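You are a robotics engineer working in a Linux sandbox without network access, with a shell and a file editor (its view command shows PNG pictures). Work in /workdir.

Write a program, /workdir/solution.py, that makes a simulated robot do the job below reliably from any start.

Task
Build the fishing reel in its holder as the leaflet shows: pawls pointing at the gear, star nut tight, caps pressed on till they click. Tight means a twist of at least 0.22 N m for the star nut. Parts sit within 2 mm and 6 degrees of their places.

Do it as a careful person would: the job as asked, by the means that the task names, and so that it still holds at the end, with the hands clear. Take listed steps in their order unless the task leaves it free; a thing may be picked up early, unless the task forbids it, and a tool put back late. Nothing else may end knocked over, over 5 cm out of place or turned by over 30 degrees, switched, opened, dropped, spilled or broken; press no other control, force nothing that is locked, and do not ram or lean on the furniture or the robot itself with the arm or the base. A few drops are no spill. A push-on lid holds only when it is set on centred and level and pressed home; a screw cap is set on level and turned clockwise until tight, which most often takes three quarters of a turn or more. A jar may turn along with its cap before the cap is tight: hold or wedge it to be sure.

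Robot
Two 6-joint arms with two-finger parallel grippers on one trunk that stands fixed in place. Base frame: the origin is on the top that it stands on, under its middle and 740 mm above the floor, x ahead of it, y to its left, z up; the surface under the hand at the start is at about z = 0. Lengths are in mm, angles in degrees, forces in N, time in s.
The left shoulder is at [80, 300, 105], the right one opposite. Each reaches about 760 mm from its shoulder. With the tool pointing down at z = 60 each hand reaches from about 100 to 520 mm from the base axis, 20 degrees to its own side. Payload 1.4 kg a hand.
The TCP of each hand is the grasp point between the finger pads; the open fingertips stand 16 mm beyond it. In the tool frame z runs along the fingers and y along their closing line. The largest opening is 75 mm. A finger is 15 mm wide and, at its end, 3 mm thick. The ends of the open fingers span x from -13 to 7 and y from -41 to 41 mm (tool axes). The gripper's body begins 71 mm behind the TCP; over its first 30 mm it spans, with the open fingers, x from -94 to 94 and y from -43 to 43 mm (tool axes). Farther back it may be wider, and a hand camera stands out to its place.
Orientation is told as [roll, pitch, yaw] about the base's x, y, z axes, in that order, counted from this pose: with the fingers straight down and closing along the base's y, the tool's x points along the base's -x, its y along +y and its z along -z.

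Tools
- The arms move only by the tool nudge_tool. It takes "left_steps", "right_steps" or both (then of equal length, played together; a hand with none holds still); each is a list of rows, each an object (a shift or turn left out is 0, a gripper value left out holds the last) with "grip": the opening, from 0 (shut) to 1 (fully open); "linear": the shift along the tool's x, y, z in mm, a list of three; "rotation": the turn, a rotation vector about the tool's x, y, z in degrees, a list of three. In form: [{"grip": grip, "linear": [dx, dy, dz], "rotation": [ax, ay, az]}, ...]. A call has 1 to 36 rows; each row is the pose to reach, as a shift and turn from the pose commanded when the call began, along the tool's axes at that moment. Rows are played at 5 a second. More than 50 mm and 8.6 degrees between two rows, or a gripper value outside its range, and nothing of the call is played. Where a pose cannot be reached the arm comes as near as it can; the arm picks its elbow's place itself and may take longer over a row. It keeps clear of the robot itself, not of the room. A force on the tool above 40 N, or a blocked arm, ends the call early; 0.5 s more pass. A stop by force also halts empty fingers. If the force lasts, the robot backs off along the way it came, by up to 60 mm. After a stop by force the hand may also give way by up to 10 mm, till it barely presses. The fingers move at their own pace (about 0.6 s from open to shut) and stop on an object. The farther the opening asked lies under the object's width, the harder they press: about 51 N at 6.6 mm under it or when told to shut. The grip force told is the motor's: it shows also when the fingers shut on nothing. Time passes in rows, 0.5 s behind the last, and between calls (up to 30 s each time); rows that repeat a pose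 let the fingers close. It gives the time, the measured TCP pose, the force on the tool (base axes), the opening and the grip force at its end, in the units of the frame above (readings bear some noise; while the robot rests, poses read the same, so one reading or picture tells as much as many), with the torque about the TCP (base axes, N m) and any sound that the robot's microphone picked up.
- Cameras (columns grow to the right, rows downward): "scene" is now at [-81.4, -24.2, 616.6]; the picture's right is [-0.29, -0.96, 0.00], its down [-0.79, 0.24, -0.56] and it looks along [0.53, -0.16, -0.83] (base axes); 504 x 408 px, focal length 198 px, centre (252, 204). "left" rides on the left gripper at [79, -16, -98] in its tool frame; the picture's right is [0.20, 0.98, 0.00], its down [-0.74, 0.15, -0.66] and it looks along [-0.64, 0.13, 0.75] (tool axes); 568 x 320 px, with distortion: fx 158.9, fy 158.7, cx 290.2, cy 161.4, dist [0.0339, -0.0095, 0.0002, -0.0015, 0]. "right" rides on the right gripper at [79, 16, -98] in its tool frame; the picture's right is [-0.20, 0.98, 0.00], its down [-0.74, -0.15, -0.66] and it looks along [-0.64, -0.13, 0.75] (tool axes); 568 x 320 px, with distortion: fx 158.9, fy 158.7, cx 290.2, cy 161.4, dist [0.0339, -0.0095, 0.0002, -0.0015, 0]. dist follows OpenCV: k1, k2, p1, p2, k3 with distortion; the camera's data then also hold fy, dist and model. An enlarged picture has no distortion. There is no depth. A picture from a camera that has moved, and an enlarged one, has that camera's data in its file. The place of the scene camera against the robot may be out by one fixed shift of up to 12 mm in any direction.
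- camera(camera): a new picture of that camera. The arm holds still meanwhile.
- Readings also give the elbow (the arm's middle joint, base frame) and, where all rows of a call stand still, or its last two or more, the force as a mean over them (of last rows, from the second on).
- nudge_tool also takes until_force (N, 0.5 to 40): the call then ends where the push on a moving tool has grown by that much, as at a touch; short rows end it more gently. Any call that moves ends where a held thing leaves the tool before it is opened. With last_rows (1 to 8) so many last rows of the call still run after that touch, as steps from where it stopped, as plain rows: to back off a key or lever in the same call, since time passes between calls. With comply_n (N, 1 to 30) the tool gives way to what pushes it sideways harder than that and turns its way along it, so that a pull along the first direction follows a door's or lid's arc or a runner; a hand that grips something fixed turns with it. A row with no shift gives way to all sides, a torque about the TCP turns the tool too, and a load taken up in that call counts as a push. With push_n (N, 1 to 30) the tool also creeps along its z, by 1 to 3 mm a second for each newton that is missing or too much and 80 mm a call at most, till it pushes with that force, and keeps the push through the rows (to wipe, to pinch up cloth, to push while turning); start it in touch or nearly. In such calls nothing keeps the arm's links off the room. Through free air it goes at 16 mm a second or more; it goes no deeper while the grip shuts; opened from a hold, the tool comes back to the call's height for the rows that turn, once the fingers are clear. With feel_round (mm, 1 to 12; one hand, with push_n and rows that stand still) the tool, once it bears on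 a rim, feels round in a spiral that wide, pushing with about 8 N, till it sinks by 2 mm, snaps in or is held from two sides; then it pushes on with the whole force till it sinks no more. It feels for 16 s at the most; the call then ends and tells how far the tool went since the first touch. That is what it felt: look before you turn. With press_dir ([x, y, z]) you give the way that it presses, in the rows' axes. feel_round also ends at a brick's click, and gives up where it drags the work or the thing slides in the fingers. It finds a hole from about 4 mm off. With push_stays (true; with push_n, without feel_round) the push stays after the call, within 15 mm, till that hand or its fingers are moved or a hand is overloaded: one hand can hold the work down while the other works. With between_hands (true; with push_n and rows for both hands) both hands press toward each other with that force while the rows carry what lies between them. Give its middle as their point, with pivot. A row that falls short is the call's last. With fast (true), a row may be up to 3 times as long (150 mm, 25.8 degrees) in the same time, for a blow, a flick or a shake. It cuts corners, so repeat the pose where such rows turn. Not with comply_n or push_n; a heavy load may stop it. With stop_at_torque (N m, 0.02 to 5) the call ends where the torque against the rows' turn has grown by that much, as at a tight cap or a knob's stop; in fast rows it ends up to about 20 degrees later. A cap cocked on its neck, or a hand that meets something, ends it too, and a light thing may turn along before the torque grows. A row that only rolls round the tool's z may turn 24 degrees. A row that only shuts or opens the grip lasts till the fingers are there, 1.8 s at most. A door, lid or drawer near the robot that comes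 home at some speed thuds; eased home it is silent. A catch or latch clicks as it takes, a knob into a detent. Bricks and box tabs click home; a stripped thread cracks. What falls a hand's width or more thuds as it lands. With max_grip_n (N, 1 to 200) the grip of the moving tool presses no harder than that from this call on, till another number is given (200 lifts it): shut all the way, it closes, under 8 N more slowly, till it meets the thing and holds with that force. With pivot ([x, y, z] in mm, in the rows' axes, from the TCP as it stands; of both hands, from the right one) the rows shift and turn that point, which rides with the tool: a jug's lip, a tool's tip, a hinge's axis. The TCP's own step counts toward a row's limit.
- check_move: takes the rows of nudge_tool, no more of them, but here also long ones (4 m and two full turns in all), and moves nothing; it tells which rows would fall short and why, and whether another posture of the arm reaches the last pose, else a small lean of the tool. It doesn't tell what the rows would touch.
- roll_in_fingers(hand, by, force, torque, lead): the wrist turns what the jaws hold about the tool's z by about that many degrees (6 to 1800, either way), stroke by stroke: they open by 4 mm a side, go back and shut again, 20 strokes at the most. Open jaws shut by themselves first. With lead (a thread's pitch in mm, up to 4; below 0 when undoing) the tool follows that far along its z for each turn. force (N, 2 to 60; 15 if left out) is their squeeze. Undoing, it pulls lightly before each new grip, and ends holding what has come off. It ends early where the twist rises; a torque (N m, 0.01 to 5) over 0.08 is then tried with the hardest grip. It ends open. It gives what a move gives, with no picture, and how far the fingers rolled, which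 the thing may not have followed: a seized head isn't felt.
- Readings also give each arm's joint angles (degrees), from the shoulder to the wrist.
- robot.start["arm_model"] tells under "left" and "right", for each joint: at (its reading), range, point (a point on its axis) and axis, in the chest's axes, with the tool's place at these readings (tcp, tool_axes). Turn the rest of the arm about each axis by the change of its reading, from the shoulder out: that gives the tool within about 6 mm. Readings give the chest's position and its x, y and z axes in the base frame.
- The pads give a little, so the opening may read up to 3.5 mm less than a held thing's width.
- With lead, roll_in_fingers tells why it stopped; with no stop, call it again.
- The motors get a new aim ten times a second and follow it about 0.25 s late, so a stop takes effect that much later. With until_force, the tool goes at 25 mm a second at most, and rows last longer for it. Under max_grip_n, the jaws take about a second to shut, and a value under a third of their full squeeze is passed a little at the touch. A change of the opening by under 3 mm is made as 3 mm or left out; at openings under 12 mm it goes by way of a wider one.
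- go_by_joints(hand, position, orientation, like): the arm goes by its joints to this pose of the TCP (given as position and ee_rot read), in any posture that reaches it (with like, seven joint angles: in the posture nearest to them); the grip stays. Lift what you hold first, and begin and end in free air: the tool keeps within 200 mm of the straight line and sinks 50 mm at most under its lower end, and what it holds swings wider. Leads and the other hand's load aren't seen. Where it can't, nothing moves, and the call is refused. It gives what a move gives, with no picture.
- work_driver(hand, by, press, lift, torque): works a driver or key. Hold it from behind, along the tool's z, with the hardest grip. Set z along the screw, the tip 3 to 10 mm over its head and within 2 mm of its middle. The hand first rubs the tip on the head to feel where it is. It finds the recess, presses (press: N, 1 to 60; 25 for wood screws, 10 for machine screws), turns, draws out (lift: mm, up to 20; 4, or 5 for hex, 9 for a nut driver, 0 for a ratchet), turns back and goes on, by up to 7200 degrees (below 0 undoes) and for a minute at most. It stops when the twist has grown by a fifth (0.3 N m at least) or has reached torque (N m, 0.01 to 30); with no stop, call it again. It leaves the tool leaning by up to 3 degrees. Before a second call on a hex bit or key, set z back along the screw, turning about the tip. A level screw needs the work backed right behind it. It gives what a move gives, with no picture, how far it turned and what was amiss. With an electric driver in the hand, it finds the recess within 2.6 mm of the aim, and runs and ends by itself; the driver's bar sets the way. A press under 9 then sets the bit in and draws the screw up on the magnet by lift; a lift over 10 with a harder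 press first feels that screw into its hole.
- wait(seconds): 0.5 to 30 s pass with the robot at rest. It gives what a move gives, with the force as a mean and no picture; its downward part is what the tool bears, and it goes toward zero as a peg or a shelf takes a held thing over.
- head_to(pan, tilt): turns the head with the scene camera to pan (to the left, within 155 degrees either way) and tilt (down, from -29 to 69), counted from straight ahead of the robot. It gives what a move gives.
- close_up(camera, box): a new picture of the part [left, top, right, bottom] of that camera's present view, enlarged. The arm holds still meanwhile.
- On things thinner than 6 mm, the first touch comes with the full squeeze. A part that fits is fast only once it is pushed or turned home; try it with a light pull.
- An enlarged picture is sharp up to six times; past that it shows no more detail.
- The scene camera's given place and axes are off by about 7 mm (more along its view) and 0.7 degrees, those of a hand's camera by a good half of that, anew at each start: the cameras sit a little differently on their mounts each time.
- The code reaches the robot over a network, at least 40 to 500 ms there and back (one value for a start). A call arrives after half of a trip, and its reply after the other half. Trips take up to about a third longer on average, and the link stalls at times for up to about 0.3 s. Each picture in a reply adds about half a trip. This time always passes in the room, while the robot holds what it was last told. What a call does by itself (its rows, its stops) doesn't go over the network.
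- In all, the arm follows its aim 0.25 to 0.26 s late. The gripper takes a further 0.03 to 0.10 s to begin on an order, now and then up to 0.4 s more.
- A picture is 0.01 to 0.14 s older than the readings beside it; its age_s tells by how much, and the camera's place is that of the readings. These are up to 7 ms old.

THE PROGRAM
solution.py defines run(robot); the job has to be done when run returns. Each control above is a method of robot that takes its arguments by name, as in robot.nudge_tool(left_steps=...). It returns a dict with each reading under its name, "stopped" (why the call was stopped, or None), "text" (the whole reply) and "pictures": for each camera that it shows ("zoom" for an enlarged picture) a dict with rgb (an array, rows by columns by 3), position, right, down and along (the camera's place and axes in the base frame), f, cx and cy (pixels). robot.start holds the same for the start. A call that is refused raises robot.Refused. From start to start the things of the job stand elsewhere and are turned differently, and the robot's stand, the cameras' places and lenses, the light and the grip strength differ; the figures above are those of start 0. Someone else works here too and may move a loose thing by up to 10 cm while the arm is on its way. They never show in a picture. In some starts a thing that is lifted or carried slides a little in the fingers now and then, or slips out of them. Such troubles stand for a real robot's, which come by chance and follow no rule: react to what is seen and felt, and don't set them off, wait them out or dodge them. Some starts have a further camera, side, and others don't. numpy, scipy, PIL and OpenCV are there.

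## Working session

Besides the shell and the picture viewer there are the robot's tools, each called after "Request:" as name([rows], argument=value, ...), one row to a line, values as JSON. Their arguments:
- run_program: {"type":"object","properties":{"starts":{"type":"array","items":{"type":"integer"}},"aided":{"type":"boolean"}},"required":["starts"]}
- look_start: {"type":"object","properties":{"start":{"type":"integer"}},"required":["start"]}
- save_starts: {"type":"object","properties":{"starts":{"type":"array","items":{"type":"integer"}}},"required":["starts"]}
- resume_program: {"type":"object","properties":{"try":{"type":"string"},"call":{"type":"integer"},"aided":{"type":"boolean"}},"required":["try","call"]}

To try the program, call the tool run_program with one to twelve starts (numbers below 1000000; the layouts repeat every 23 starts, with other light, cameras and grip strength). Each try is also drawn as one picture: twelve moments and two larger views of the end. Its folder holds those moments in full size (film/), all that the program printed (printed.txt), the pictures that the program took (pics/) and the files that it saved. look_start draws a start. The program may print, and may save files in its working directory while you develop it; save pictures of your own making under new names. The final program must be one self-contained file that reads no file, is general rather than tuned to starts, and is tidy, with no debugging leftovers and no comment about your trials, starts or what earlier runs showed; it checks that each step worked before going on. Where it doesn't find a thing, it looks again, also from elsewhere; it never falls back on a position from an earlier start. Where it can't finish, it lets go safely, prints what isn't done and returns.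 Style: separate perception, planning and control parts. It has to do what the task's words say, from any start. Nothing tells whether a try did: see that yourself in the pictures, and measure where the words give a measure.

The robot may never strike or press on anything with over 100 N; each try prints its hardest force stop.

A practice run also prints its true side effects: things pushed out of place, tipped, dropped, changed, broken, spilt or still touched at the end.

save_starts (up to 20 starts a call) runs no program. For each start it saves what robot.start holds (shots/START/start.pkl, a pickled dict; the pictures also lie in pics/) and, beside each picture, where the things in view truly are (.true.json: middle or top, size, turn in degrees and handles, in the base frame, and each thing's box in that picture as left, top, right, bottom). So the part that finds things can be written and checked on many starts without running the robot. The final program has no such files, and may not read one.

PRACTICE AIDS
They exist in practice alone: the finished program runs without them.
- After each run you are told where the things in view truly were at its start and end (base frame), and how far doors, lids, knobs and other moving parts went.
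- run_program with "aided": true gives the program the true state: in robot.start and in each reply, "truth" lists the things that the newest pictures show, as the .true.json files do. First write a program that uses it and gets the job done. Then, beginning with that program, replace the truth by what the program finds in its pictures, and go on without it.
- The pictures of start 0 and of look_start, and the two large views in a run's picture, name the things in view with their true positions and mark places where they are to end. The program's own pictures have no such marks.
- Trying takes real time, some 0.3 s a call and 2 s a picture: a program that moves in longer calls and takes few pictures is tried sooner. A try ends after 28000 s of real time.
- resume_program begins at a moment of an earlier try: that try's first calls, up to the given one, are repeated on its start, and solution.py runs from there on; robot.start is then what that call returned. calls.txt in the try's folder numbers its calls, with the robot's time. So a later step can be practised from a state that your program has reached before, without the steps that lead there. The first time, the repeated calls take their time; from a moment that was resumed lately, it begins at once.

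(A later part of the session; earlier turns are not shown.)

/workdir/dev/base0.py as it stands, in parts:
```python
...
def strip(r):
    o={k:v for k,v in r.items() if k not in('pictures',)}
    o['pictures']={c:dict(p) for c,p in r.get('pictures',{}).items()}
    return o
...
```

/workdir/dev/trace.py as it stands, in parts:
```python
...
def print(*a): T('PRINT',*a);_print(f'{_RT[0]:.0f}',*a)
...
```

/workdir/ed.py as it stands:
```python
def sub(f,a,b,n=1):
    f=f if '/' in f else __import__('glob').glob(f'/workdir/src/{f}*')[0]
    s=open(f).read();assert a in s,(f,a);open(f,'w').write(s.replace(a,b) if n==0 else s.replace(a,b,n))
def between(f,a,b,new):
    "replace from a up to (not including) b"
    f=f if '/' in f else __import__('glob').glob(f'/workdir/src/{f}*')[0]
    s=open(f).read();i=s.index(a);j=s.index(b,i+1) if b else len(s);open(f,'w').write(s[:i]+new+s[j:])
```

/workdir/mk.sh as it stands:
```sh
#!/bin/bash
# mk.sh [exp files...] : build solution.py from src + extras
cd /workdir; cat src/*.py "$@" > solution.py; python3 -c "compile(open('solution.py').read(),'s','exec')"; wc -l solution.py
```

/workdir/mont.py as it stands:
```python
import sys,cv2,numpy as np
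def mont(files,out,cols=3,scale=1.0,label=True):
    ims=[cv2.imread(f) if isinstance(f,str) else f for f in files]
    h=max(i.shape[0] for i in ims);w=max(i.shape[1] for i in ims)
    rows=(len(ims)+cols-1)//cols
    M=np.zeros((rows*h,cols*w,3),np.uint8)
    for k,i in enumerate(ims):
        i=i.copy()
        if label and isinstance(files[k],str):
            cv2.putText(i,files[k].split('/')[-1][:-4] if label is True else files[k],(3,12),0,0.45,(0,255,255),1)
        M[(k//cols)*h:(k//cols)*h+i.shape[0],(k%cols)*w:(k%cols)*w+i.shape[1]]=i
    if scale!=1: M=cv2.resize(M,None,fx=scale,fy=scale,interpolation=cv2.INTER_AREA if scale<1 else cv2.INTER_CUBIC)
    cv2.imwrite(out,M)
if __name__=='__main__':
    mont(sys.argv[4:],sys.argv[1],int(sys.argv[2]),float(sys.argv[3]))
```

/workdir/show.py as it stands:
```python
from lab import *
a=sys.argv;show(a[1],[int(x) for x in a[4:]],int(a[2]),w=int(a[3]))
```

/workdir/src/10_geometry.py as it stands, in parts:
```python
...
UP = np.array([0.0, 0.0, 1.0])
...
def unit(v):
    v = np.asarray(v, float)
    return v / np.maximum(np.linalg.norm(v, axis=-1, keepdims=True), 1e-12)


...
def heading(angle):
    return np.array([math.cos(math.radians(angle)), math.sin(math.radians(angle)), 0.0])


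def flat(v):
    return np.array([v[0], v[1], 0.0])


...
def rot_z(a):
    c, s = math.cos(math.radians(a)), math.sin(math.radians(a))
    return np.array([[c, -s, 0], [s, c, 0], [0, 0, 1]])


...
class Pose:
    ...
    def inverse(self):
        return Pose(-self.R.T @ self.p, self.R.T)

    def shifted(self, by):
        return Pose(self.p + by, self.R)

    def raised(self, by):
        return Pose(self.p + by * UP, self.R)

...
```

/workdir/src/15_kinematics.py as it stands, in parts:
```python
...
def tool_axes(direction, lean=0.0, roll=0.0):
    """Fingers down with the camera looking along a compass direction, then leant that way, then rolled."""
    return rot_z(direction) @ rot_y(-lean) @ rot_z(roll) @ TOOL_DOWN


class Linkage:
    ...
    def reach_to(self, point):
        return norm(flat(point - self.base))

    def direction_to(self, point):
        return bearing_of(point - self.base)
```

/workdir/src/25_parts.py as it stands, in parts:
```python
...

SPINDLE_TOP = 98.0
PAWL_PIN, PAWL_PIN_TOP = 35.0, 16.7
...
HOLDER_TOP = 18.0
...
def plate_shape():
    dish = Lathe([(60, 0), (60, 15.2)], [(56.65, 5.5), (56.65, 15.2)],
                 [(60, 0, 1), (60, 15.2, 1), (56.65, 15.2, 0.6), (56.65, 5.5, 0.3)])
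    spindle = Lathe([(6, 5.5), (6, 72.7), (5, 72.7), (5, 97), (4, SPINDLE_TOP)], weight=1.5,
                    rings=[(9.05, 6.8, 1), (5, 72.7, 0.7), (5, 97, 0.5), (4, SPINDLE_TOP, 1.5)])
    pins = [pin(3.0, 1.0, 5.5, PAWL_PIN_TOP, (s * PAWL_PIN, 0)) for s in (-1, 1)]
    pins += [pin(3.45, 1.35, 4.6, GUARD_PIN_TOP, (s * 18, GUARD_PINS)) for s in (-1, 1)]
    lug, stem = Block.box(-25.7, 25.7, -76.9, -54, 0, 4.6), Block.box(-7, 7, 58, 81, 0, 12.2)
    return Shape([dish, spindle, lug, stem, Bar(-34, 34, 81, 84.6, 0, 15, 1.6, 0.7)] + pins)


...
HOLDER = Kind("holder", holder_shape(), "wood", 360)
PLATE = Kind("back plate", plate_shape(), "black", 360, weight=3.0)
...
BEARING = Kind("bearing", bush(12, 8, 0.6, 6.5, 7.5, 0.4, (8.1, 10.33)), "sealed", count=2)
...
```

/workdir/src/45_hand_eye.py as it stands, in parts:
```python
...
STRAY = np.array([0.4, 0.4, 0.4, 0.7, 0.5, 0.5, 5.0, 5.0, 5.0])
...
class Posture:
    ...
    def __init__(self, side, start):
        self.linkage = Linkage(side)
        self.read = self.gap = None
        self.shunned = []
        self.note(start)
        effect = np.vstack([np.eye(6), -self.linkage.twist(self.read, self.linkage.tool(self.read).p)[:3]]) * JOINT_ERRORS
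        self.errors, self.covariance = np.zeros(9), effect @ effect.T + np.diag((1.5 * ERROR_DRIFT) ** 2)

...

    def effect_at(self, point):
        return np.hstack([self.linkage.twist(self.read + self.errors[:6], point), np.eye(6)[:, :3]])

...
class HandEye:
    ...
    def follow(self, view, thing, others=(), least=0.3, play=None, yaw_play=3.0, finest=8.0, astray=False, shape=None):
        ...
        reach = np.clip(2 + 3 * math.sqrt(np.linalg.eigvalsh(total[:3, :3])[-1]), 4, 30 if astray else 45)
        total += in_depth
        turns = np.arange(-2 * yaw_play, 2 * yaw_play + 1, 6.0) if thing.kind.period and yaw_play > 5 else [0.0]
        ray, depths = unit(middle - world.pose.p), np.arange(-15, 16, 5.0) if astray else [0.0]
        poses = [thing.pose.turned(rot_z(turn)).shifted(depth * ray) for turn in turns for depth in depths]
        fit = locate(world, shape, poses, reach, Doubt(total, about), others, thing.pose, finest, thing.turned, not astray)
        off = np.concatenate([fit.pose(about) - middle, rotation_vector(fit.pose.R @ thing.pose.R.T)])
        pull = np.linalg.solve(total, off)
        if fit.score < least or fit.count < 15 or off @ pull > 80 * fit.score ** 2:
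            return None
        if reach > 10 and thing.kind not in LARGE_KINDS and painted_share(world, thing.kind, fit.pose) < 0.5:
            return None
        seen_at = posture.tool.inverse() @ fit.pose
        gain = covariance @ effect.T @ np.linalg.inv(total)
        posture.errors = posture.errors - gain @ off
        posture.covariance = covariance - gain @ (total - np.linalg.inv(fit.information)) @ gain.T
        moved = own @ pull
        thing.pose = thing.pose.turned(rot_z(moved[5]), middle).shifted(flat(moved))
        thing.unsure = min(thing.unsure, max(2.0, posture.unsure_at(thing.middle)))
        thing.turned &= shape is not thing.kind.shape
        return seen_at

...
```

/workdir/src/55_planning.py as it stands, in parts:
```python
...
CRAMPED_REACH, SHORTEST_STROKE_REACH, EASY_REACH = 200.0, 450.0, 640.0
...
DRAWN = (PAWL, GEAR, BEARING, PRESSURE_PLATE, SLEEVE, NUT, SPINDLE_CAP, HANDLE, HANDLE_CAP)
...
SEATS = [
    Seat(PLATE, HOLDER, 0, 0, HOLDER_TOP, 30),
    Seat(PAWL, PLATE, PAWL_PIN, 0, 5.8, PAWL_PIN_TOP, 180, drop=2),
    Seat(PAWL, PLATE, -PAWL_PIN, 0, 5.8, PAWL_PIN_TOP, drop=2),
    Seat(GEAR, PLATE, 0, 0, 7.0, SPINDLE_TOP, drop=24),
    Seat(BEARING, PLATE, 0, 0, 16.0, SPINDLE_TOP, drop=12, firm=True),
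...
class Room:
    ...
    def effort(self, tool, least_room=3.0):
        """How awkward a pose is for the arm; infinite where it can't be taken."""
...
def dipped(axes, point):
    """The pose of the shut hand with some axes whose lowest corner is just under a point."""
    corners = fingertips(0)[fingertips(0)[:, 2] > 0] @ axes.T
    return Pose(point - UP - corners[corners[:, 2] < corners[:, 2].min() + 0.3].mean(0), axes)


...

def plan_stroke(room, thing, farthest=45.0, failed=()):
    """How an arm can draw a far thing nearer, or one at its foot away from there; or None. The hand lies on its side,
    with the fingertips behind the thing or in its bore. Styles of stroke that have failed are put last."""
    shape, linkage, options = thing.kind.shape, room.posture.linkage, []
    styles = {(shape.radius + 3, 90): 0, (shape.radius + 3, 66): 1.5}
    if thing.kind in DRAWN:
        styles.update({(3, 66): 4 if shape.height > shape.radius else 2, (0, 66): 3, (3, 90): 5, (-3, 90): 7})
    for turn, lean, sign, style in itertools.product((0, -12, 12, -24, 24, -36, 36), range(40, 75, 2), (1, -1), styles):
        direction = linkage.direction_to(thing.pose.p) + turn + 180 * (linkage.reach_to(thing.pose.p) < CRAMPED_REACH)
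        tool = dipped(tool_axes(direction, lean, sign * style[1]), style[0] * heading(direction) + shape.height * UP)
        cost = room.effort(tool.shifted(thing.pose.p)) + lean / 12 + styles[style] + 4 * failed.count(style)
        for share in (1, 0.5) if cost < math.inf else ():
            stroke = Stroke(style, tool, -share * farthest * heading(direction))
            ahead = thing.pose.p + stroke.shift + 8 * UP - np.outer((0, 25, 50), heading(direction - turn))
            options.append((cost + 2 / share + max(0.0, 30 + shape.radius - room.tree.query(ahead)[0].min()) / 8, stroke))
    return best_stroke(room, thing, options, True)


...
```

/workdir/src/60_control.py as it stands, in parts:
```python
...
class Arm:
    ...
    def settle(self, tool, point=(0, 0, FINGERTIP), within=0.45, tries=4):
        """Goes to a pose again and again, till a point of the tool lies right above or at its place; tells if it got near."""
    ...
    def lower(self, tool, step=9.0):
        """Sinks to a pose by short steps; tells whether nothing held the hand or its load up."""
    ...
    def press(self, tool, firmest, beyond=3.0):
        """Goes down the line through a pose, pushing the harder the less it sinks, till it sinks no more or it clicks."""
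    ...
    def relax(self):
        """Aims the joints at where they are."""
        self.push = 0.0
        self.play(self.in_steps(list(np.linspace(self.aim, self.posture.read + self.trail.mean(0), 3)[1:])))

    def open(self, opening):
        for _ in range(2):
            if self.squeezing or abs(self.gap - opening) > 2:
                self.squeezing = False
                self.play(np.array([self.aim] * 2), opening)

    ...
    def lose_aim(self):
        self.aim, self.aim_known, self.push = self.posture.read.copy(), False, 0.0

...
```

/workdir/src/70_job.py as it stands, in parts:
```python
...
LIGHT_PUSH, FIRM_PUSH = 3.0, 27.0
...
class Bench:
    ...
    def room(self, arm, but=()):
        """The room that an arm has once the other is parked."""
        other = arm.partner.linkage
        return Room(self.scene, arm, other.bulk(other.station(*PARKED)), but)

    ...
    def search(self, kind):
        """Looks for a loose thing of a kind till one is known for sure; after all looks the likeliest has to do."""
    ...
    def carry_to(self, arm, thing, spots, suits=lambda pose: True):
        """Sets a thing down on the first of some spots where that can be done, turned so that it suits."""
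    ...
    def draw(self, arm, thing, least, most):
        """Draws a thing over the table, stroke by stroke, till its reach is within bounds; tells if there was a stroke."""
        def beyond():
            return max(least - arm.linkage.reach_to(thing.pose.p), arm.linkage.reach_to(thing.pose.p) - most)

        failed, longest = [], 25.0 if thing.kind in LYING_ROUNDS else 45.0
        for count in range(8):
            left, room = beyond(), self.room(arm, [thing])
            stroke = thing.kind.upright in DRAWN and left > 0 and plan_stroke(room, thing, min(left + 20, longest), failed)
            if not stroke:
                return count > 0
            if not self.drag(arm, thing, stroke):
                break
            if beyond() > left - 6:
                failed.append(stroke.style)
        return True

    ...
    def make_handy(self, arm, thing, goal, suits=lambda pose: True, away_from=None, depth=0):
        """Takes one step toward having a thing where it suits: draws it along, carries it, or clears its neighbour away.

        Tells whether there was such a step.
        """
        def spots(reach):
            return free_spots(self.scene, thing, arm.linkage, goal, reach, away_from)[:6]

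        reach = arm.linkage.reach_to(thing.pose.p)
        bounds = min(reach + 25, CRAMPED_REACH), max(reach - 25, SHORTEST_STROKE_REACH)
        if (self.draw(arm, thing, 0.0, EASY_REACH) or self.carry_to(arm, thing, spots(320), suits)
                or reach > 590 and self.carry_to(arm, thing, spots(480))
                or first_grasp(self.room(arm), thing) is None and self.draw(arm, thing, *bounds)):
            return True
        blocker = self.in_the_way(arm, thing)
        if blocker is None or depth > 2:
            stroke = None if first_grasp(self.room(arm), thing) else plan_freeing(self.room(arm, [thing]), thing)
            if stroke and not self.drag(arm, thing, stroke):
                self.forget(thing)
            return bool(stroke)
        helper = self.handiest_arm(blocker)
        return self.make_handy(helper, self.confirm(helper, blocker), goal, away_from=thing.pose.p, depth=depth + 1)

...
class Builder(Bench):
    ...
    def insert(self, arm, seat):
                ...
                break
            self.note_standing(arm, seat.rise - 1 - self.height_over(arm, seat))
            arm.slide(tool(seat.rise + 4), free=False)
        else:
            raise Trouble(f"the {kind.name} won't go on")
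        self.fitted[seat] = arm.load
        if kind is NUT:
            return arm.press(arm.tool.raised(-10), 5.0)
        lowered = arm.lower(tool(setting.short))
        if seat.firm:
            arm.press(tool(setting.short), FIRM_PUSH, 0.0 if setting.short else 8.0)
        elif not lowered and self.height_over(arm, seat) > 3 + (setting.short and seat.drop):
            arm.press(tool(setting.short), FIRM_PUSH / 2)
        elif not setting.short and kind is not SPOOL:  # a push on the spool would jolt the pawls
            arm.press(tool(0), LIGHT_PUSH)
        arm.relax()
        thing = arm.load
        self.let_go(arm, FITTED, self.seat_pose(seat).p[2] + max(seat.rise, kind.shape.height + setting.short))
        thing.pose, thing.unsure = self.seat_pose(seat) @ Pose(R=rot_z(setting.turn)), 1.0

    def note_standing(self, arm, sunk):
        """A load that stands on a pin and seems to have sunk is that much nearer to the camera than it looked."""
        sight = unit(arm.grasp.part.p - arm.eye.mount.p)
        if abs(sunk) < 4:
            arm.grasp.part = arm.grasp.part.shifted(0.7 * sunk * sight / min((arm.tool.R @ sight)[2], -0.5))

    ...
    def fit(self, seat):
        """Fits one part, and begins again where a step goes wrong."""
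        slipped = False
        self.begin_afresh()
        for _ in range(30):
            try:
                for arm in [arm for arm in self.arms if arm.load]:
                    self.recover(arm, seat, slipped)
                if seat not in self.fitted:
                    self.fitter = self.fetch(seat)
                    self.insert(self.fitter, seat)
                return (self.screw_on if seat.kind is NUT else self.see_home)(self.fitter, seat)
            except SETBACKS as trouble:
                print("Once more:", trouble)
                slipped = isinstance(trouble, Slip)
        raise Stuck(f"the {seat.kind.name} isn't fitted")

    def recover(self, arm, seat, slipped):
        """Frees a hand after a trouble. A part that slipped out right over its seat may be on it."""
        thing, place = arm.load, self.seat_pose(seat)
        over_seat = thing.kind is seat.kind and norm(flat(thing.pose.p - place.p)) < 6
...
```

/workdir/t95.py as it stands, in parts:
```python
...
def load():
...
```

```bash
cd /workdir && python3 show.py 050_start224 3 420 227 690 837 894 895 783; F(){ awk -v a=$2 -v b=$3 '$1+0>=a && $1+0<=b' runs/$1/trace.txt | grep -v "TEXT stops" | tr -s ' ' | cut -c1-${4:-140}; }; F 050_start224 2240 2415 | grep "back plate\|PRINT\|MEAS\|spool\|heard" | awk 'NR<8 || NR%5==0 || /PRINT|MEAS|spool|heard/' | head -40; sed -n 1,47p src/40_finding.py
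```

```text
2290.4 follow #741 back plate FAIL 0.26 476 tool [0. 0. 0.] [0. 0. 0.] thing [0. 0.] 0.00
2290.4 follow #742 back plate FAIL 0.16 814 tool [0. 0. 0.] [0. 0. 0.] thing [0. 0.] 0.00
2292.7 follow #745 back plate FAIL 0.27 447 tool [0. 0. 0.] [0. 0. 0.] thing [0. 0.] 0.00
2292.7 follow #746 back plate FAIL 0.14 890 tool [0. 0. 0.] [0. 0. 0.] thing [0. 0.] 0.00
2294.6 follow #749 back plate ok 0.27 448 tool [-0.3 0.2 -0. ] [-0.1 -0.1 -0.1] thing [ 1.2 -0.4] 2.50
2294.6 follow #750 back plate FAIL 0.16 893 tool [0. 0. 0.] [0. 0. 0.] thing [0. 0.] 0.00
2302.3 follow #753 back plate ok 0.28 431 tool [-0.2 0. -0.2] [ 0. -0. -0.] thing [ 0.6 -0.6] 1.40
2304.3 follow #758 back plate FAIL 0.17 916 tool [0. 0. 0.] [0. 0. 0.] thing [0. 0.] 0.00
2318.6 follow #769 back plate ok 0.29 443 tool [-0. 0. -0.1] [ 0. -0. -0.] thing [-0.1 -0.1] 1.00
2325.2 follow #778 back plate FAIL 0.20 932 tool [0. 0. 0.] [0. 0. 0.] thing [0. 0.] 0.00
2336.7 follow #789 back plate ok 0.36 434 tool [ 0. -0. -0.1] [0. 0. 0.] thing [ 0.3 -0.6] -0.50
2344.4 follow #798 back plate ok 0.57 893 tool [-0.1 -0.1 -0.1] [ 0. -0. -0.] thing [0.7 0.3] -0.00
2358.5 PRINT Once more: the spindle cap won't go on
2399.5 follow #824 back plate ok 0.57 443 tool [ 0.1 -0.1 -0.1] [ 0. -0. 0.] thing [-0.6 -0.1] -0.60
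2408.2 TEXT heard: snap
2411.6 MEASURE #829 spindle cap 0.83 81 [-0.2 0.1 0.3] 0.00 0.70 rival 0.17

# ======================================================================================================
# Perception: finding the things on the table
# ======================================================================================================

TABLE, BLUE, RED, WARM, DARK, PLAIN, GREEN, UNSEEN = range(8)
TABLE_GREEN = np.array([102.0, 128.0, 96.0], np.float32)
PAINTS = {name: np.array([0, *weights, 0, 0], np.float32) for name, weights in {
    "blue": (1, 0, 0, 0.3, 0.3), "red": (0, 1, 0.2, 0.3, 0.3), "brass": (0, 0.3, 1, 0.7, 0.7),
    "steel": (0.2, 0, 0.7, 0.9, 1), "sealed": (1, 0, 0.7, 0.9, 1), "black": (0.2, 0, 0.2, 1, 0.8),
    "ivory": (0, 0, 1, 0.3, 0.9), "wood": (0, 0.4, 1, 0.3, 0.3), "paper": (0.3, 0.8, 0.8, 0.7, 1)}.items()}
ON_TABLE = Doubt(spread((30, 30, 2), (0.3, 0.3, 20)))


def hues(view):
    """A view's colours without their cast, and how far each pixel's hue lies along and across that of the table."""
    smooth = cv2.GaussianBlur(view.rgb.astype(np.float32), (0, 0), 1.0) + 6
    coarse = smooth[::4, ::4]
    ground = view.on_plane(np.dstack(np.meshgrid(*(np.arange(0, n, 4) for n in view.size))), 0)
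    green = (coarse[..., 1] > np.maximum(1.06 * coarse[..., 0], 1.03 * coarse[..., 2])) & (coarse[..., 1] > 35)
    green &= view.filled[::4, ::4] & (np.hypot(ground[..., 0] - 250, ground[..., 1]) < 700)
    if green.sum() > 50:
        smooth *= TABLE_GREEN / np.median(coarse[green], 0)
    usual = np.log(TABLE_GREEN[[0, 2]] / TABLE_GREEN[1])
    hue = np.log(smooth[..., ::2] / smooth[..., 1:2]) / (usual @ usual)
    return smooth, hue @ usual, hue @ np.array([usual[1], -usual[0]])


def other_green(view, green):
    """Of the green pixels of a view, the wide areas whose green isn't that of the table."""
    _, along, across = hues(view)
    brighter = cv2.blur(((along - 2.5 * across - 1.95) * green).astype(np.float32), (21, 21)) > 0.001
    return green & (cv2.morphologyEx(brighter.astype(np.uint8), cv2.MORPH_OPEN, np.ones((41, 41), np.uint8)) > 0)


def sort_colours(view):
    """Tells for each pixel whether it shows the green table, and if not, roughly which colour it has."""
    smooth, along, across = hues(view)
    red, green, blue = cv2.split(smooth)
    washed_out = green > 1.5 * cv2.blur(green, (41, 41))
    table = (along > np.where(washed_out, 0.9, 0.38)) & (along < 2.5) & (np.abs(across) < 0.3 + 0.15 * along)
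    tests = [~view.filled, table, (blue > 1.25 * red) & (blue > 1.05 * green),
             (red > 1.25 * green) & (red - green > 2.5 * (green - blue)) & (red > 45),
             smooth.max(2) < 58, (red > 1.3 * blue) & (red > 0.9 * green)]
    return np.select(tests, [UNSEEN, TABLE, BLUE, RED, DARK, WARM], PLAIN).astype(np.uint8)
```

View /workdir/v/a.png

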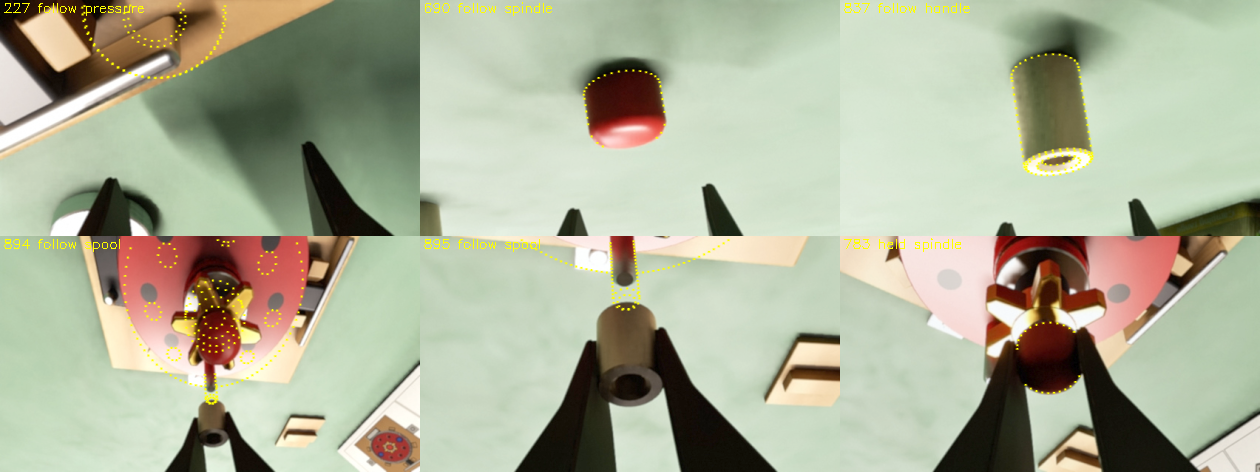

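```bash
cd /workdir && grep "follow.*\(holder\|back plate\|spool\) ok" runs/050_start224/trace.txt | tr -s ' ' | sed 's/\[ /[/g' | python3 -c "
import sys,re
for l in sys.stdin:
    m=re.search(r'thing \[(.*?)\] (\S+)',l);d=[float(x) for x in m[1].split()]
    if max(map(abs,d))>1.4 or abs(float(m[2]))>1.6: print(l.strip()[:150])
" | head -30; grep "round.*holder" runs/050_start224/trace.txt | sed 's/.*\(holder[^]]*\]\).*/\1/' | tr -s ' ' | uniq | awk 'NR%3==0' | head -20 | tr '\n' ';'; cat lab.py | head -40
```

```text
47.3 follow #7 holder ok 0.67 509 tool [-0.4 0. 2.2] [1.6 -2.2 1.3] thing [0.7 0.7] -3.50
47.3 follow #8 spool ok 0.79 856 tool [1.1 -0.2 0.1] [-0.1 -0.2 1. ] thing [-3.6 1.5] -2.40
101.3 follow #15 holder ok 0.70 668 tool [2.2 -0.1 0.2] [-0.2 -0.2 -0. ] thing [-1.5 -0.1] 3.10
101.3 follow #17 spool ok 0.84 133 tool [-1.2 0.5 0.2] [-0. 0.1 -0.5] thing [2.3 -1.8] 1.00
293.7 follow #74 back plate ok 0.69 765 tool [-0.5 0.3 -0.2] [0. -0. -0.1] thing [2.8 -1.8] -0.30
298.0 follow #78 back plate ok 0.66 1017 tool [0.2 -0.2 -0.1] [0.1 0.1 0. ] thing [-1.5 1.7] 0.10
500.4 follow #163 back plate ok 0.46 376 tool [-0. -0. 0.1] [-0. 0. 0.] thing [0.3 0.2] -1.90
500.4 follow #164 back plate ok 0.73 29 tool [-0.1 -0.2 0.1] [0. -0. 0.] thing [0.3 1.7] -0.00
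502.1 follow #168 back plate ok 0.72 32 tool [0.1 0.2 0. ] [-0. -0. -0.] thing [-0.6 -1.6] 0.00
807.5 follow #276 holder ok 0.45 153 tool [-3.3 0.9 -0.4] [0.3 0.6 -1. ] thing [0.7 -0.3] -1.80
2105.4 follow #676 spool ok 0.64 449 tool [-0. -0. -0.] [0. 0. -0.] thing [0.2 -0.3] -20.30
2294.6 follow #749 back plate ok 0.27 448 tool [-0.3 0.2 -0. ] [-0.1 -0.1 -0.1] thing [1.2 -0.4] 2.50
2342.5 follow #794 back plate ok 0.57 854 tool [-0.3 -0.1 -0.5] [0. -0.1 -0. ] thing [2.3 -0.3] 0.50
3740.9 follow #1635 holder ok 0.37 144 tool [2.2 0.6 1. ] [-0. -0.3 -0.2] thing [-0.5 -0.4] -1.70
4102.4 follow #1884 holder ok 0.38 143 tool [-0.7 2.1 0.4] [0.2 0.3 -0.1] thing [-0.2 -0.7] -2.50
holder 0.61 [ 400.4 -208.9];holder 0.61 [ 400.8 -209.1];holder 0.61 [ 400.8 -209. ];holder 0.61 [ 400.7 -208.7];holder 0.61 [ 400.5 -208.3];holder 0.61 [ 400.6 -208.2];holder 0.61 [ 400.5 -207.9];holder 0.61 [ 401. -207.2];holder 0.61 [ 401.9 -208.3];holder 0.61 [ 401.5 -208. ];holder 0.61 [ 401.7 -208.3];holder 0.61 [ 401.7 -209.2];holder 0.61 [ 401. -209.7];holder 0.61 [ 400.9 -209.6];holder 0.61 [ 400.1 -210. ];holder 0.61 [ 399.8 -210. ];holder 0.61 [ 400.5 -211.7];holder 0.61 [ 401. -211.5];holder 0.61 [ 402.5 -210.6];holder 0.61 [ 402.9 -210.4];import glob,pickle,sys,time,json,os
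for _f in sorted(glob.glob('/workdir/src/*.py')):
    if _f.split('/')[-1][:2]<os.environ.get('UPTO','99'): exec(compile(open(_f).read(),_f,'exec'))
from mont import mont
np.set_printoptions(precision=2,suppress=True,linewidth=160)
def draw(view,shape,pose,others=(),gain=1.0,up=1,im=None,col=(0,255,255),spacing=5):
    if im is None:
        im=(255*(view.rgb[:,:,::-1]/255.)**(1/gain)).astype('u1').copy()
        if up!=1: im=cv2.resize(im,None,fx=up,fy=up,interpolation=cv2.INTER_CUBIC)
    for u,v in view.outline(shape,pose,spacing,others)[1]:
        cv2.circle(im,(int(((u+.5)*up-.5)*16),int(((v+.5)*up-.5)*16)),8,col,-1,cv2.LINE_AA,4)
    return im
def tagged(run):
    L=pickle.load(open(run+'/log.pkl','rb'));out=[]
    for e in L:
        if e[0]=='go': rd=e[-1];side=e[1]
        if e[0]=='tag': out.append(dict(name=e[1],P=e[2],rd=rd,side=side,pics=[],run=run))
        if e[0]=='pic' and e[2] is not None and out: out[-1]['pics'].append(e[-1]['pictures']['zoom'])
    return out
def toolpose(r,s):
    e=r[s+'_ee_rot'];return Pose(r[s+'_position'],rot_z(e[2])@rot_y(e[1])@rot_x(e[0])@TOOL_DOWN)
def undist(p,z=2):
    K=np.array([[p['f'],0,p['cx']-.5],[0,p['fy'],p['cy']-.5],[0,0,1]]);K2=np.array([[p['f']*z,0,283.5],[0,p['f']*z,119.5],[0,0,1]])
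    m=cv2.initUndistortRectifyMap(K,np.array(p['dist'],float),None,K2,(568,320),cv2.CV_32FC1)
    return dict(p,rgb=cv2.remap(p['rgb'],*m,cv2.INTER_CUBIC),f=p['f']*z,cx=284,cy=120)
NAMES={'reel back plate':'plate','check pawl':'pawl','ratchet gear':'gear','ball bearing':'bearing','line spool':'spool','cork washer':'washer','pressure plate':'pplate','spacer sleeve':'sleeve','reel handle':'handle','line guard':'guard','star nut':'star','spindle cap':'scap','handle cap':'hcap'}
def truth(s):
    th={}
    for f in glob.glob(f'/workdir/shots/{s}/pics/*.true.json'):
        for t in json.load(open(f))['things']: th[(t['name'],tuple(t['centre']))]=t
    return list(th.values())
def unpack(e):
    rgb=cv2.imdecode(e['png'],1)[:,:,::-1].copy()
    return View(rgb,e['f'],e['centre'],Pose(*e['pose']),(),cv2.imdecode(e['filled'],0)>0)
def loadlog(run): return pickle.load(open(run+'/log.pkl','rb'))
try: KINDS={'reel back plate':PLATE,'check pawl':PAWL,'ratchet gear':GEAR,'ball bearing':BEARING,'line spool':SPOOL,'cork washer':WASHER,'pressure plate':PRESSURE_PLATE,'spacer sleeve':SLEEVE,'reel handle':HANDLE,'line guard':GUARD,'star nut':NUT,'spindle cap':SPINDLE_CAP,'handle cap':HANDLE_CAP,'washer rest':REST}
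except NameError: pass
def detect_all(v):
    F=Finder(v);res=[]
    for k,r in((HOLDER,85),(PLATE,60),(SPOOL,54)):
```

```bash
cd /workdir && python3 - <<'E'
from ed import *
# A: false leaps
sub('45','''        self.read = self.gap = None
''','''        self.read = self.gap = self.before_leap = None
''')
sub('45','''    def effect_at(self, point):
''','''    def take_back_leap(self):
        """Undoes a large correction that only a loose thing has borne out."""
        if self.before_leap:
            (self.errors, self.covariance), self.before_leap = self.before_leap, None

    def mistrust(self):
        self.covariance = self.covariance + np.diag((STRAY / 2) ** 2)

    def effect_at(self, point):
''')
sub('45','''fit.count < 15 or off''','''fit.count < (70 if astray else 15) or off''')
sub('45','''        seen_at = posture.tool.inverse() @ fit.pose
        gain =''','''        if thing.kind is HOLDER and fit.score > 0.5:
            posture.before_leap = None
        elif astray and thing.kind is not HOLDER:
            posture.before_leap = posture.before_leap or (posture.errors, covariance)
        seen_at = posture.tool.inverse() @ fit.pose
        gain =''')
sub('70','''        for _ in range(30):
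            try:
                for arm in [arm''','''        for attempt in range(30):
            try:
                for arm in [arm''')
sub('70','''                slipped = isinstance(trouble, Slip)
''','''                slipped = isinstance(trouble, Slip)
                for arm in [arm for arm in self.arms if not arm.parked and not slipped]:
                    arm.posture.take_back_leap()
                    if attempt:
                        arm.posture.mistrust()
''')
# B: strokes
between('55','def plan_stroke(','''        cost = room.effort(tool.shifted(thing.pose.p)) + lean / 12''','''def stroke_styles(kind):
    """Where the fingertips can go to draw a thing, with costs: how far beyond its middle, how high, and the hand's roll."""
    radius, top = kind.shape.radius, kind.shape.height
    if kind is PLATE:
        return {(-35, 10, 66): 0, (-35, 10, 90): 1, (-48, 14, 66): 2, (-48, 14, 90): 3}
    behind = {(radius + 3, top, 90): 0, (radius + 3, top, 66): 1.5} if kind.upright in DRAWN else {}
    in_bore = {(3, top, 66): 4 if top > radius else 2, (0, top, 66): 3, (3, top, 90): 5, (-3, top, 90): 7}
    return {**behind, **in_bore} if kind in DRAWN else behind


def plan_stroke(room, thing, farthest=45.0, failed=()):
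    """How an arm can draw a far thing nearer, or one at its foot away from there; or None. The hand lies on its side,
    with the fingertips behind the thing or in its hollow. Styles of stroke that have failed are put last."""
    shape, linkage, styles, options = thing.kind.shape, room.posture.linkage, stroke_styles(thing.kind), []
    for turn, lean, sign, style in itertools.product((0, -12, 12, -24, 24, -36, 36), range(40, 75, 2), (1, -1), styles):
        beyond, height, roll = style
        direction = linkage.direction_to(thing.pose.p) + turn + 180 * (linkage.reach_to(thing.pose.p) < CRAMPED_REACH)
        tool = dipped(tool_axes(direction, lean, sign * roll), beyond * heading(direction) + height * UP)
''')
sub('70','thing.kind.upright in DRAWN and left > 0','left > 0')
sub('70','''        if (self.draw(arm, thing, 0.0, EASY_REACH) or self.carry_to(arm, thing, spots(320), suits)
''','''        if (thing.kind is not PLATE and self.draw(arm, thing, 0.0, EASY_REACH) or self.carry_to(arm, thing, spots(320), suits)
''')
# C: shoulder
sub('25','SPINDLE_TOP = 98.0','SPINDLE_SHOULDER, SPINDLE_TOP = 72.7, 98.0')
sub('25','[(6, 5.5), (6, 72.7), (5, 72.7), (5, 97)','[(6, 5.5), (6, SPINDLE_SHOULDER), (5, SPINDLE_SHOULDER), (5, 97)')
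sub('25','(5, 72.7, 0.7)','(5, SPINDLE_SHOULDER, 0.7)')
sub('70','''        lowered = arm.lower(tool(setting.short))
''','''        lowered = arm.lower(tool(setting.short))
        if kind is BEARING:
            self.pass_shoulder(arm, tool(setting.short))
''')
sub('70','''    def note_standing(self''','''    def pass_shoulder(self, arm, tool):
        """Centres a load anew while it stands on the spindle's shoulder; forced past that, it would shoot down."""
        for turn in (0, 70, -70, 180):
            if arm.load.pose.p[2] < HOLDER_TOP + SPINDLE_SHOULDER - 3.3:
                return
            off = flat(arm.tool.p - tool.p)
            centred = tool.shifted(off + rot_z(turn) @ unit(off))
            arm.settle(centred.raised(arm.tool.p[2] + 4 - centred.p[2]), within=0.6, tries=2)
            arm.lower(centred)

    def note_standing(self''')
E
sed -n '/^def stroke_styles/,/^def plan_freeing/p' src/55_planning.py; grep -n "^def unit" -A3 src/10_geometry.py; grep -n "style" dev/trace.py; python3 - <<'E'
import glob,re
for d in sorted(glob.glob('runs/049_*')+glob.glob('runs/050_*')):
    try: L=open(d+'/trace.txt').read().split('\n')
    except: continue
    fit=None;prev=None;done=False;out=[]
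    for l in L:
        l=re.sub(r'\s+',' ',l.replace('[ ','['))
        if '==== FIT' in l: fit=int(l.split('FIT')[1].split()[0]);done=0
        m=re.search(r'miss \[(.*?)\].*load z ([\d.]+)( push ([\d.]+))?',l)
        if m and fit in (4,6):
            if m[3] and done<3:
                if not done: out.append(f'| z {prev[2]} miss {prev[1]} ->')
                out.append(f'{float(m[2]):.1f}');done+=1
            prev=m
    print(d[9:],*out)
E
```

```text
def stroke_styles(kind):
    """Where the fingertips can go to draw a thing, with costs: how far beyond its middle, how high, and the hand's roll."""
    radius, top = kind.shape.radius, kind.shape.height
    if kind is PLATE:
        return {(-35, 10, 66): 0, (-35, 10, 90): 1, (-48, 14, 66): 2, (-48, 14, 90): 3}
    behind = {(radius + 3, top, 90): 0, (radius + 3, top, 66): 1.5} if kind.upright in DRAWN else {}
    in_bore = {(3, top, 66): 4 if top > radius else 2, (0, top, 66): 3, (3, top, 90): 5, (-3, top, 90): 7}
    return {**behind, **in_bore} if kind in DRAWN else behind


def plan_stroke(room, thing, farthest=45.0, failed=()):
    """How an arm can draw a far thing nearer, or one at its foot away from there; or None. The hand lies on its side,
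    with the fingertips behind the thing or in its hollow. Styles of stroke that have failed are put last."""
    shape, linkage, styles, options = thing.kind.shape, room.posture.linkage, stroke_styles(thing.kind), []
    for turn, lean, sign, style in itertools.product((0, -12, 12, -24, 24, -36, 36), range(40, 75, 2), (1, -1), styles):
        beyond, height, roll = style
        direction = linkage.direction_to(thing.pose.p) + turn + 180 * (linkage.reach_to(thing.pose.p) < CRAMPED_REACH)
        tool = dipped(tool_axes(direction, lean, sign * roll), beyond * heading(direction) + height * UP)
        cost = room.effort(tool.shifted(thing.pose.p)) + lean / 12 + styles[style] + 4 * failed.count(style)
        for share in (1, 0.5) if cost < math.inf else ():
            stroke = Stroke(style, tool, -share * farthest * heading(direction))
            ahead = thing.pose.p + stroke.shift + 8 * UP - np.outer((0, 25, 50), heading(direction - turn))
            options.append((cost + 2 / share + max(0.0, 30 + shape.radius - room.tree.query(ahead)[0].min()) / 8, stroke))
    return best_stroke(room, thing, options, True)


def plan_freeing(room, thing):
14:def unit(v):
15-    v = np.asarray(v, float)
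16-    return v / np.maximum(np.linalg.norm(v, axis=-1, keepdims=True), 1e-12)
17-
83:    r=_ps(room,t,*a);T('DRAG',t.kind.name,'r',int(room.posture.linkage.reach_to(t.pose.p)),r and ('lean',int(angle_between(r.tool.axis,-UP)),'q',room.posture.nearest_joints(r.poses(t)[0])[0].astype(int),'style',r.style,'len',int(norm(r.shift))));return r
start207 | z 88.16 miss -1. -0.8 5.9 -> 87.5 85.1 81.8 | z 85.31 miss 0.1 0.1 6.  -> 85.1 83.1 76.9
start208 | z 88.23 miss -1.2 0.3 5.8 -> 85.6 84.2 79.3 | z 88.61 miss -1.3 -0.5 5.8 -> 88.2 88.1 87.3
start210 | z 88.81 miss -1.8 -1.3 6.  -> 85.7 83.7 79.5 | z 87.93 miss -1.3 -0.1 5.9 -> 87.6 87.3 81.0
start212 | z 85.69 miss -0.2 -0.3 6.  -> 84.7 83.4 76.0 | z 86.71 miss -0.5 0. 6.  -> 86.5 84.4 77.3
start213 | z 87.64 miss -0.1 0.1 6.1 -> 86.0 85.0 80.0 | z 86.56 miss -0.4 0.2 6.1 -> 86.3 86.0 84.2
start215 | z 86.05 miss 0.1 0.8 6.2 -> 85.5 83.0 79.1 | z 88.36 miss 0.2 0.1 6.1 -> 88.1 87.5 77.9
start216 | z 86.03 miss -0.4 0.4 6.2 -> 84.4 81.7 75.7 | z 88.68 miss -1.1 -0.6 6.  -> 85.6 84.4 82.8
start218 | z 85.82 miss -0.2 -0.7 6.  -> 85.2 81.6 76.8 | z 85.89 miss -0.2 -0.2 6.  -> 85.5 82.0 77.6
start219 | z 88.67 miss 0.1 0.8 5.9 -> 88.6 85.9 83.3 | z 87.14 miss -2. -0. 6.1 -> 87.0 84.9 80.1
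start221 | z 84.09 miss 1.4 -0.3 5.8 -> 83.6 81.3 76.9 | z 85.82 miss -0.6 -0.2 6.3 -> 85.1 82.3 75.0
start223 | z 86.89 miss -0.7 0.6 5.8 -> 85.8 83.8 76.2 | z 88.82 miss -0.1 0.6 6.2 -> 87.9 84.7 83.0
start228 | z 89.18 miss -1.2 -0.6 6.1 -> 86.8 84.1 81.3 | z 86.90 miss -1.2 -0.3 6.  -> 86.6 83.7 78.9
start211 | z 88.37 miss -0.1 -0.3 6.1 -> 88.1 87.8 87.4 | z 88.82 miss -1.6 -0.2 6.1 -> 88.1 84.3 81.9
start214
start217 | z 86.68 miss -0.5 1. 5.9 -> 86.6 84.2 78.8 | z 86.03 miss -0.3 -0.1 6.  -> 85.7 82.3 77.9
start220 | z 86.83 miss -1. 1.2 6.  -> 84.7 82.2 77.8 | z 88.13 miss -0.5 0.7 6.1 -> 87.7 87.1 86.2
start222 | z 85.53 miss 1.3 0.3 6.2 -> 83.3 81.8 74.9 | z 85.09 miss -0.4 0.1 6.  -> 84.3 81.8 75.4
start224 | z 85.71 miss -0.1 1. 6.1 -> 85.5 82.9 76.6 | z 86.00 miss -0.9 0.2 6.  -> 84.6 80.1 75.9
start225 | z 84.91 miss -0. 0.1 5.9 -> 84.2 81.8 77.3 | z 85.10 miss -0.5 0.6 5.6 -> 84.3 80.8 75.0
start226 | z 88.80 miss -1.1 0. 6.2 -> 86.1 85.0 82.4 | z 88.95 miss -0.1 -0. 6.1 -> 86.3 84.4 80.7
start227 | z 88.09 miss -0.3 0.5 6.  -> 85.6 83.5 80.4 | z 86.69 miss -1.7 0.8 5.9 -> 86.1 84.1 79.4
start229 | z 86.03 miss -0.6 0. 5.8 -> 85.7 83.8 74.1 | z 88.64 miss -0.9 -0.7 6.  -> 86.1 85.6 77.7
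start230 | z 87.93 miss -0.3 0.3 6.1 -> 87.5 87.0 86.6 | z 88.56 miss -0.7 0.1 6.  -> 88.2 87.8 87.2
```

```bash
cd /workdir && python3 - <<'E'
from ed import *
between('70','    def pass_shoulder(','    def note_standing(','''    def pass_shoulder(self, arm, tool):
        """Centres a load anew while it stands on the spindle's shoulder; forced past that, it would shoot down."""
        line = tool
        for turn in (0, 120, -120):
            arm.press(line, FIRM_PUSH / 3)
            if arm.load.pose.p[2] < HOLDER_TOP + SPINDLE_SHOULDER - 5:
                return
            off = flat(arm.tool.p - tool.p)
            line = tool.shifted(off + rot_z(turn) @ unit(off))
            arm.relax()
            arm.settle(line.raised(arm.tool.p[2] + 5 - line.p[2]), within=0.6, tries=2)

''')
E
./mk.sh dev/trace.py; cat res.py; cat exp/one.py; grep -n "^1[01][0-9]\b\|^12[0-9]\b\|^13[0-9]\b" runs/050_start214/calls.txt | cut -c1-60 | sed -n 5,32p
```

```text
3533 solution.py
import sys,glob,pickle,base64,zlib,os
run,k=sys.argv[1],int(sys.argv[2]);d=glob.glob(f'runs/{run}*')[0];b=open(f'{d}/state{k}.pkl','rb').read()
open('dev/resume.py','w').write(f"import base64,zlib\n_RESUME=({k},pickle.loads(zlib.decompress(base64.b64decode({base64.b64encode(zlib.compress(b))!r}))))\n")
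os.system('./mk.sh dev/trace.py dev/resume.py '+' '.join(sys.argv[3:]));print('try',d.split('/')[-1],'call',pickle.loads(b)['n'])
def _hook(b,k,st):
    try:
        b.fitter=b.arms[1];b.fit(SEATS[k])
    except Stuck as e: print('not done:',e)
104:104 87.3 s check_move
105:105 92.9 s nudge_tool
106:106 92.9 s close_up
107:107 93.0 s close_up
108:108 94.5 s check_move
109:109 97.8 s nudge_tool
110:110 97.9 s close_up
111:111 101.0 s nudge_tool
112:112 103.4 s check_move
113:113 105.4 s nudge_tool
114:114 105.4 s close_up
115:115 106.5 s check_move
116:116 107.8 s nudge_tool
117:117 107.8 s check_move
118:118 108.0 s check_move
119:119 115.1 s nudge_tool
120:120 115.2 s close_up
121:121 117.6 s nudge_tool
122:122 120.3 s nudge_tool
123:123 120.4 s check_move
124:124 121.7 s nudge_tool
125:125 121.8 s close_up
126:126 124.2 s nudge_tool
127:127 126.7 s nudge_tool
128:128 126.8 s check_move
129:129 128.0 s nudge_tool
130:130 128.1 s close_up
131:131 129.8 s check_move
```

```bash
cd /workdir && cat > exp/one_lost.py <<'E'
def _hook(b,k,st):
    try:
        b.arms[0].lose_aim();b.fitter=b.arms[1];b.fit(SEATS[k])
    except Stuck as e: print('not done:',e)
E
sed -i 's/for attempt in range(30):/for attempt in range(5):/' src/70_job.py; python3 res.py 050_start214 0 exp/one_lost.py; sed -i 's/for attempt in range(5):/for attempt in range(30):/' src/70_job.py; grep -n "for attempt in range" src/70_job.py
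```

```text
3539 solution.py
try 050_start214 call 107
742:        for attempt in range(30):
```

Request:
resume_program(try="050_start214", call=121, aided=true)

```text
start 214: the program ran to its end; ended at 226 s after 96 calls; force stops 0; side effects: none; picture: runs/051_start214/film.png
truly, at the start (base frame, mm): reel back plate middle [789.0, 315.0, 49.0], turned -47.0 degrees; check pawl middle [598.0, 294.0, 5.0], turned 11.0 degrees; ratchet gear middle [711.0, 413.0, 5.0], turned -67.0 degrees; ball bearing middle [469.0, 189.0, 4.0], turned 110.0 degrees; line spool middle [172.0, 192.0, 29.0], turned -115.0 degrees; ball bearing middle [534.0, 221.0, 4.0], turned -72.0 degrees; cork washer middle [193.0, -16.0, 17.0], turned -148.0 degrees; pressure plate middle [165.0, -93.0, 4.0], turned -107.0 degrees; spacer sleeve middle [88.0, -29.0, 6.0], turned -91.0 degrees; reel handle middle [325.0, 298.0, 13.0], turned 5.0 degrees; reel handle middle [316.0, -10.0, 13.0], turned 24.0 degrees; line guard middle [420.0, 260.0, 21.0], turned 2.0 degrees; star nut middle [220.0, -220.0, 6.0], turned -32.0 degrees; spindle cap middle [89.0, -180.0, 7.0], turned -81.0 degrees; handle cap middle [613.0, 227.0, 7.0], turned -149.0 degrees; handle cap middle [514.0, 144.0, 7.0], turned -72.0 degrees
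truly, at the end (base frame, mm): reel back plate middle [361.0, 163.0, 67.0], turned -135.0 degrees; check pawl middle [699.0, 595.0, 5.0], turned -93.0 degrees; ratchet gear middle [711.0, 413.0, 5.0], turned -67.0 degrees; ball bearing middle [469.0, 189.0, 4.0], turned 110.0 degrees; line spool middle [172.0, 192.0, 29.0], turned -115.0 degrees; ball bearing middle [534.0, 221.0, 4.0], turned -72.0 degrees; cork washer middle [193.0, -16.0, 17.0], turned -148.0 degrees; pressure plate middle [165.0, -93.0, 4.0], turned -107.0 degrees; spacer sleeve middle [88.0, -29.0, 6.0], turned -91.0 degrees; reel handle middle [325.0, 298.0, 13.0], turned 5.0 degrees; reel handle middle [316.0, -10.0, 13.0], turned 24.0 degrees; line guard middle [420.0, 260.0, 21.0], turned 2.0 degrees; star nut middle [220.0, -220.0, 6.0], turned -32.0 degrees; spindle cap middle [89.0, -180.0, 7.0], turned -81.0 degrees; handle cap middle [613.0, 227.0, 7.0], turned -149.0 degrees; handle cap middle [514.0, 144.0, 7.0], turned -72.0 degrees
```

```bash
cd /workdir && grep "DRAG\|TRUTH reel back\|PICK\|SET_DOWN\|MEAS" runs/051_start214/trace.txt | tr -s ' ' | cut -c1-150 | head -24; F(){ awk -v a=$2 -v b=$3 '$1+0>=a && $1+0<=b' runs/$1/trace.txt | grep -v "TEXT stops" | tr -s ' ' | cut -c1-${4:-150}; }; echo == 225; F 050_start225 1585 1603 220| grep -v "plan " | tail -12; echo == 226;  F 050_start226 232 302 | grep -v "plan \|slide" | grep "pawl\|PRINT\|closed\|felt" | head -40
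```

```text
 125.6 DRAG back plate r 777 ('lean', 59, 'q', array([ 0, 73, 35, 12, 23, -78]), 'style', (-35, 10, 66), 'len', 45)
 139.3 TRUTH reel back plate (800.0, 342.0, 49.0) -47.00
 142.1 TRUTH reel back plate (798.0, 342.0, 49.0) -47.00
 152.4 PICK left back plate [799.5 342.1 0. ] r 740 way 9 lean 70 spare 6.00
 165.7 TRUTH reel back plate (797.0, 344.0, 49.0) -47.00
 167.0 TRUTH reel back plate (802.0, 344.0, 72.0) -47.00 tilt 2
 168.6 SET_DOWN left [430. 420. 0.]
 168.6 TRUTH reel back plate (437.0, 421.0, 79.0) -46.00 tilt 6
 173.6 TRUTH reel back plate (437.0, 423.0, 67.0) -46.00 tilt 7
 175.7 TRUTH reel back plate (436.0, 425.0, 58.0) -46.00 tilt 7
 178.6 TRUTH reel back plate (440.0, 427.0, 49.0) -45.00
 188.7 PICK left back plate [439. 423.1 0. ] r 398 way 11 lean 10 spare 6.00
 196.4 TRUTH reel back plate (441.0, 427.0, 49.0) -45.00
 197.8 TRUTH reel back plate (441.0, 427.0, 61.0) -45.00
 199.1 TRUTH reel back plate (361.0, 169.0, 94.0) -136.00 tilt 1
 205.5 TRUTH reel back plate (361.0, 162.0, 86.0) -135.00 tilt 1
 207.4 TRUTH reel back plate (359.0, 162.0, 82.0) -135.00 tilt 1
 208.8 TRUTH reel back plate (360.0, 163.0, 81.0) -135.00 tilt 1
 210.3 TRUTH reel back plate (361.0, 162.0, 80.0) -135.00 tilt 1
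 211.2 TRUTH reel back plate (360.0, 163.0, 79.0) -135.00
 213.2 TRUTH reel back plate (359.0, 163.0, 70.0) -135.00
 214.9 TRUTH reel back plate (360.0, 163.0, 67.0) -135.00
 217.2 TRUTH reel back plate (361.0, 163.0, 67.0) -135.00
 226.0 MEASURE #29 back plate 0.72 500 [-0.2 0.6 1.5] -0.20 0.40 rival 0.37
== 225
1586.3 slide [ 0.2 -1.1 4.3] miss [-0.4 -1.8 4.3] 0.40 F [ 5.5 -1.3 -1.3] tip z 14.75
1588.2 slide [ 0.5 1.8 -11.2] miss [-1.2 2.2 -1.1] 0.70 F [0.1 0.2 2.3] tip z 2.52 push 3.00
1588.2 TRUTH spindle cap (824.0, -375.0, 7.0) -56.00
1591.3 slide [-41.7 11.8 0.9] miss [ -5.5 -1.8 -19.7] 2.60 F [ 3.3 -1.6 2.3] tip z -15.93 push 3.00
1593.2 slide [ 0. 0. 20.] miss [-1. -0.6 -4. ] 0.50 F [ 2.8 -0.6 -1.5] tip z 0.11
1593.2 follow #366 spindle cap ok 0.88 43 tool [0. 0.4 3.4] [ 0.1 -0.4 0. ] thing [13.1 2.6] 0.60
1593.2 DRAG spindle cap r 759 ('lean', 66, 'q', array([ -3, 77, 35, -2, 6, -93]), 'style', (12.500000000000002, 90), 'len', 45)
1593.2 travel right [[766, -369, 70], [279, -321, 76], [815, -370, 69], [815, -370, 42]]
1600.8 TEXT right hand out of reach, approached as far as the arm can: row 24 (row 24: the arm would meet the robot's body; short by 9.0 mm and 0.0 degrees)
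1602.0 PRINT Once more: the arm was stopped on its way
== 226
 238.6 felt -4.74
 245.0 closed 0.00 42.00
 247.5 PRINT Once more: the pawl isn't between the fingers
 250.7 follow #78 pawl FAIL 0.49 57 tool [0. 0. 0.] [0. 0. 0.] thing [0. 0.] 0.00
 250.7 PRINT Once more: the pawl isn't where it was
 253.7 round #83 ['pawl 0.36 [542.3 409.2]', 'bearing 0.40 [601.3 486.1]'] err [ -0. 0.9 0.4 -0.5 -0.4 -0. -6.1 2.6 -14.2]
 258.4 round #85 ['tipped pawl 90 0.38 [540. 422.8]', 'bearing 0.40 [602.2 497.7]'] err [ -0. 0.9 0.4 -0.5 -0.4 -0. -6.1 2.6 -14.2]
 263.8 round #87 ['tipped pawl 90 0.40 [545.7 395.7]', 'bearing 0.40 [607.7 478.5]'] err [ -0. 0.9 0.4 -0.5 -0.4 -0. -6.1 2.6 -14.2]
 267.9 follow #90 tipped pawl 90 FAIL 0.31 68 tool [0. 0. 0.] [0. 0. 0.] thing [0. 0.] 0.00
 267.9 round #91 ['handle cap 0.58 [498.3 323. ]', 'pawl 0.34 [541.2 390.8]', 'handle 0.47 [595.4 462.1]'] err [ -0. 0.9 0.4 -0.5 -0.4 -0. -6.1 2.6 -1
 267.9 PRINT Once more: the tipped pawl 90 isn't where it was
 277.0 follow #98 pawl ok 0.51 64 tool [ 0.3 -0.3 1.7] [ 0.1 -0.1 -0.2] thing [-1.6 0.8] 1.60
 277.0 round #100 ['pawl 0.51 [557. 401.9]', 'bearing 0.77 [517.3 330.4]'] err [ 0. 1.3 -0.1 -2.6 -0.7 -0.8 -10.8 2.7 -4.3]
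 282.3 LIE #101 pawl -> pawl 0.53 [565.2 411. -11.7] -2 slant 37
 284.5 PICK left pawl [565.2 411. 0. ] r 517 way 9 lean 17 spare 6.00
 287.1 follow #102 pawl ok 0.53 122 tool [2.6 0.8 5.3] [-0.1 -0. -0.3] thing [-4.9 -2.7] 0.60
 290.6 follow #103 pawl ok 0.52 116 tool [-0.7 -0.8 2.5] [-0.1 0.2 0.1] thing [-0. 0.1] -0.50
 298.9 closed 0.00 42.10
 301.4 PRINT Once more: the pawl isn't between the fingers
```

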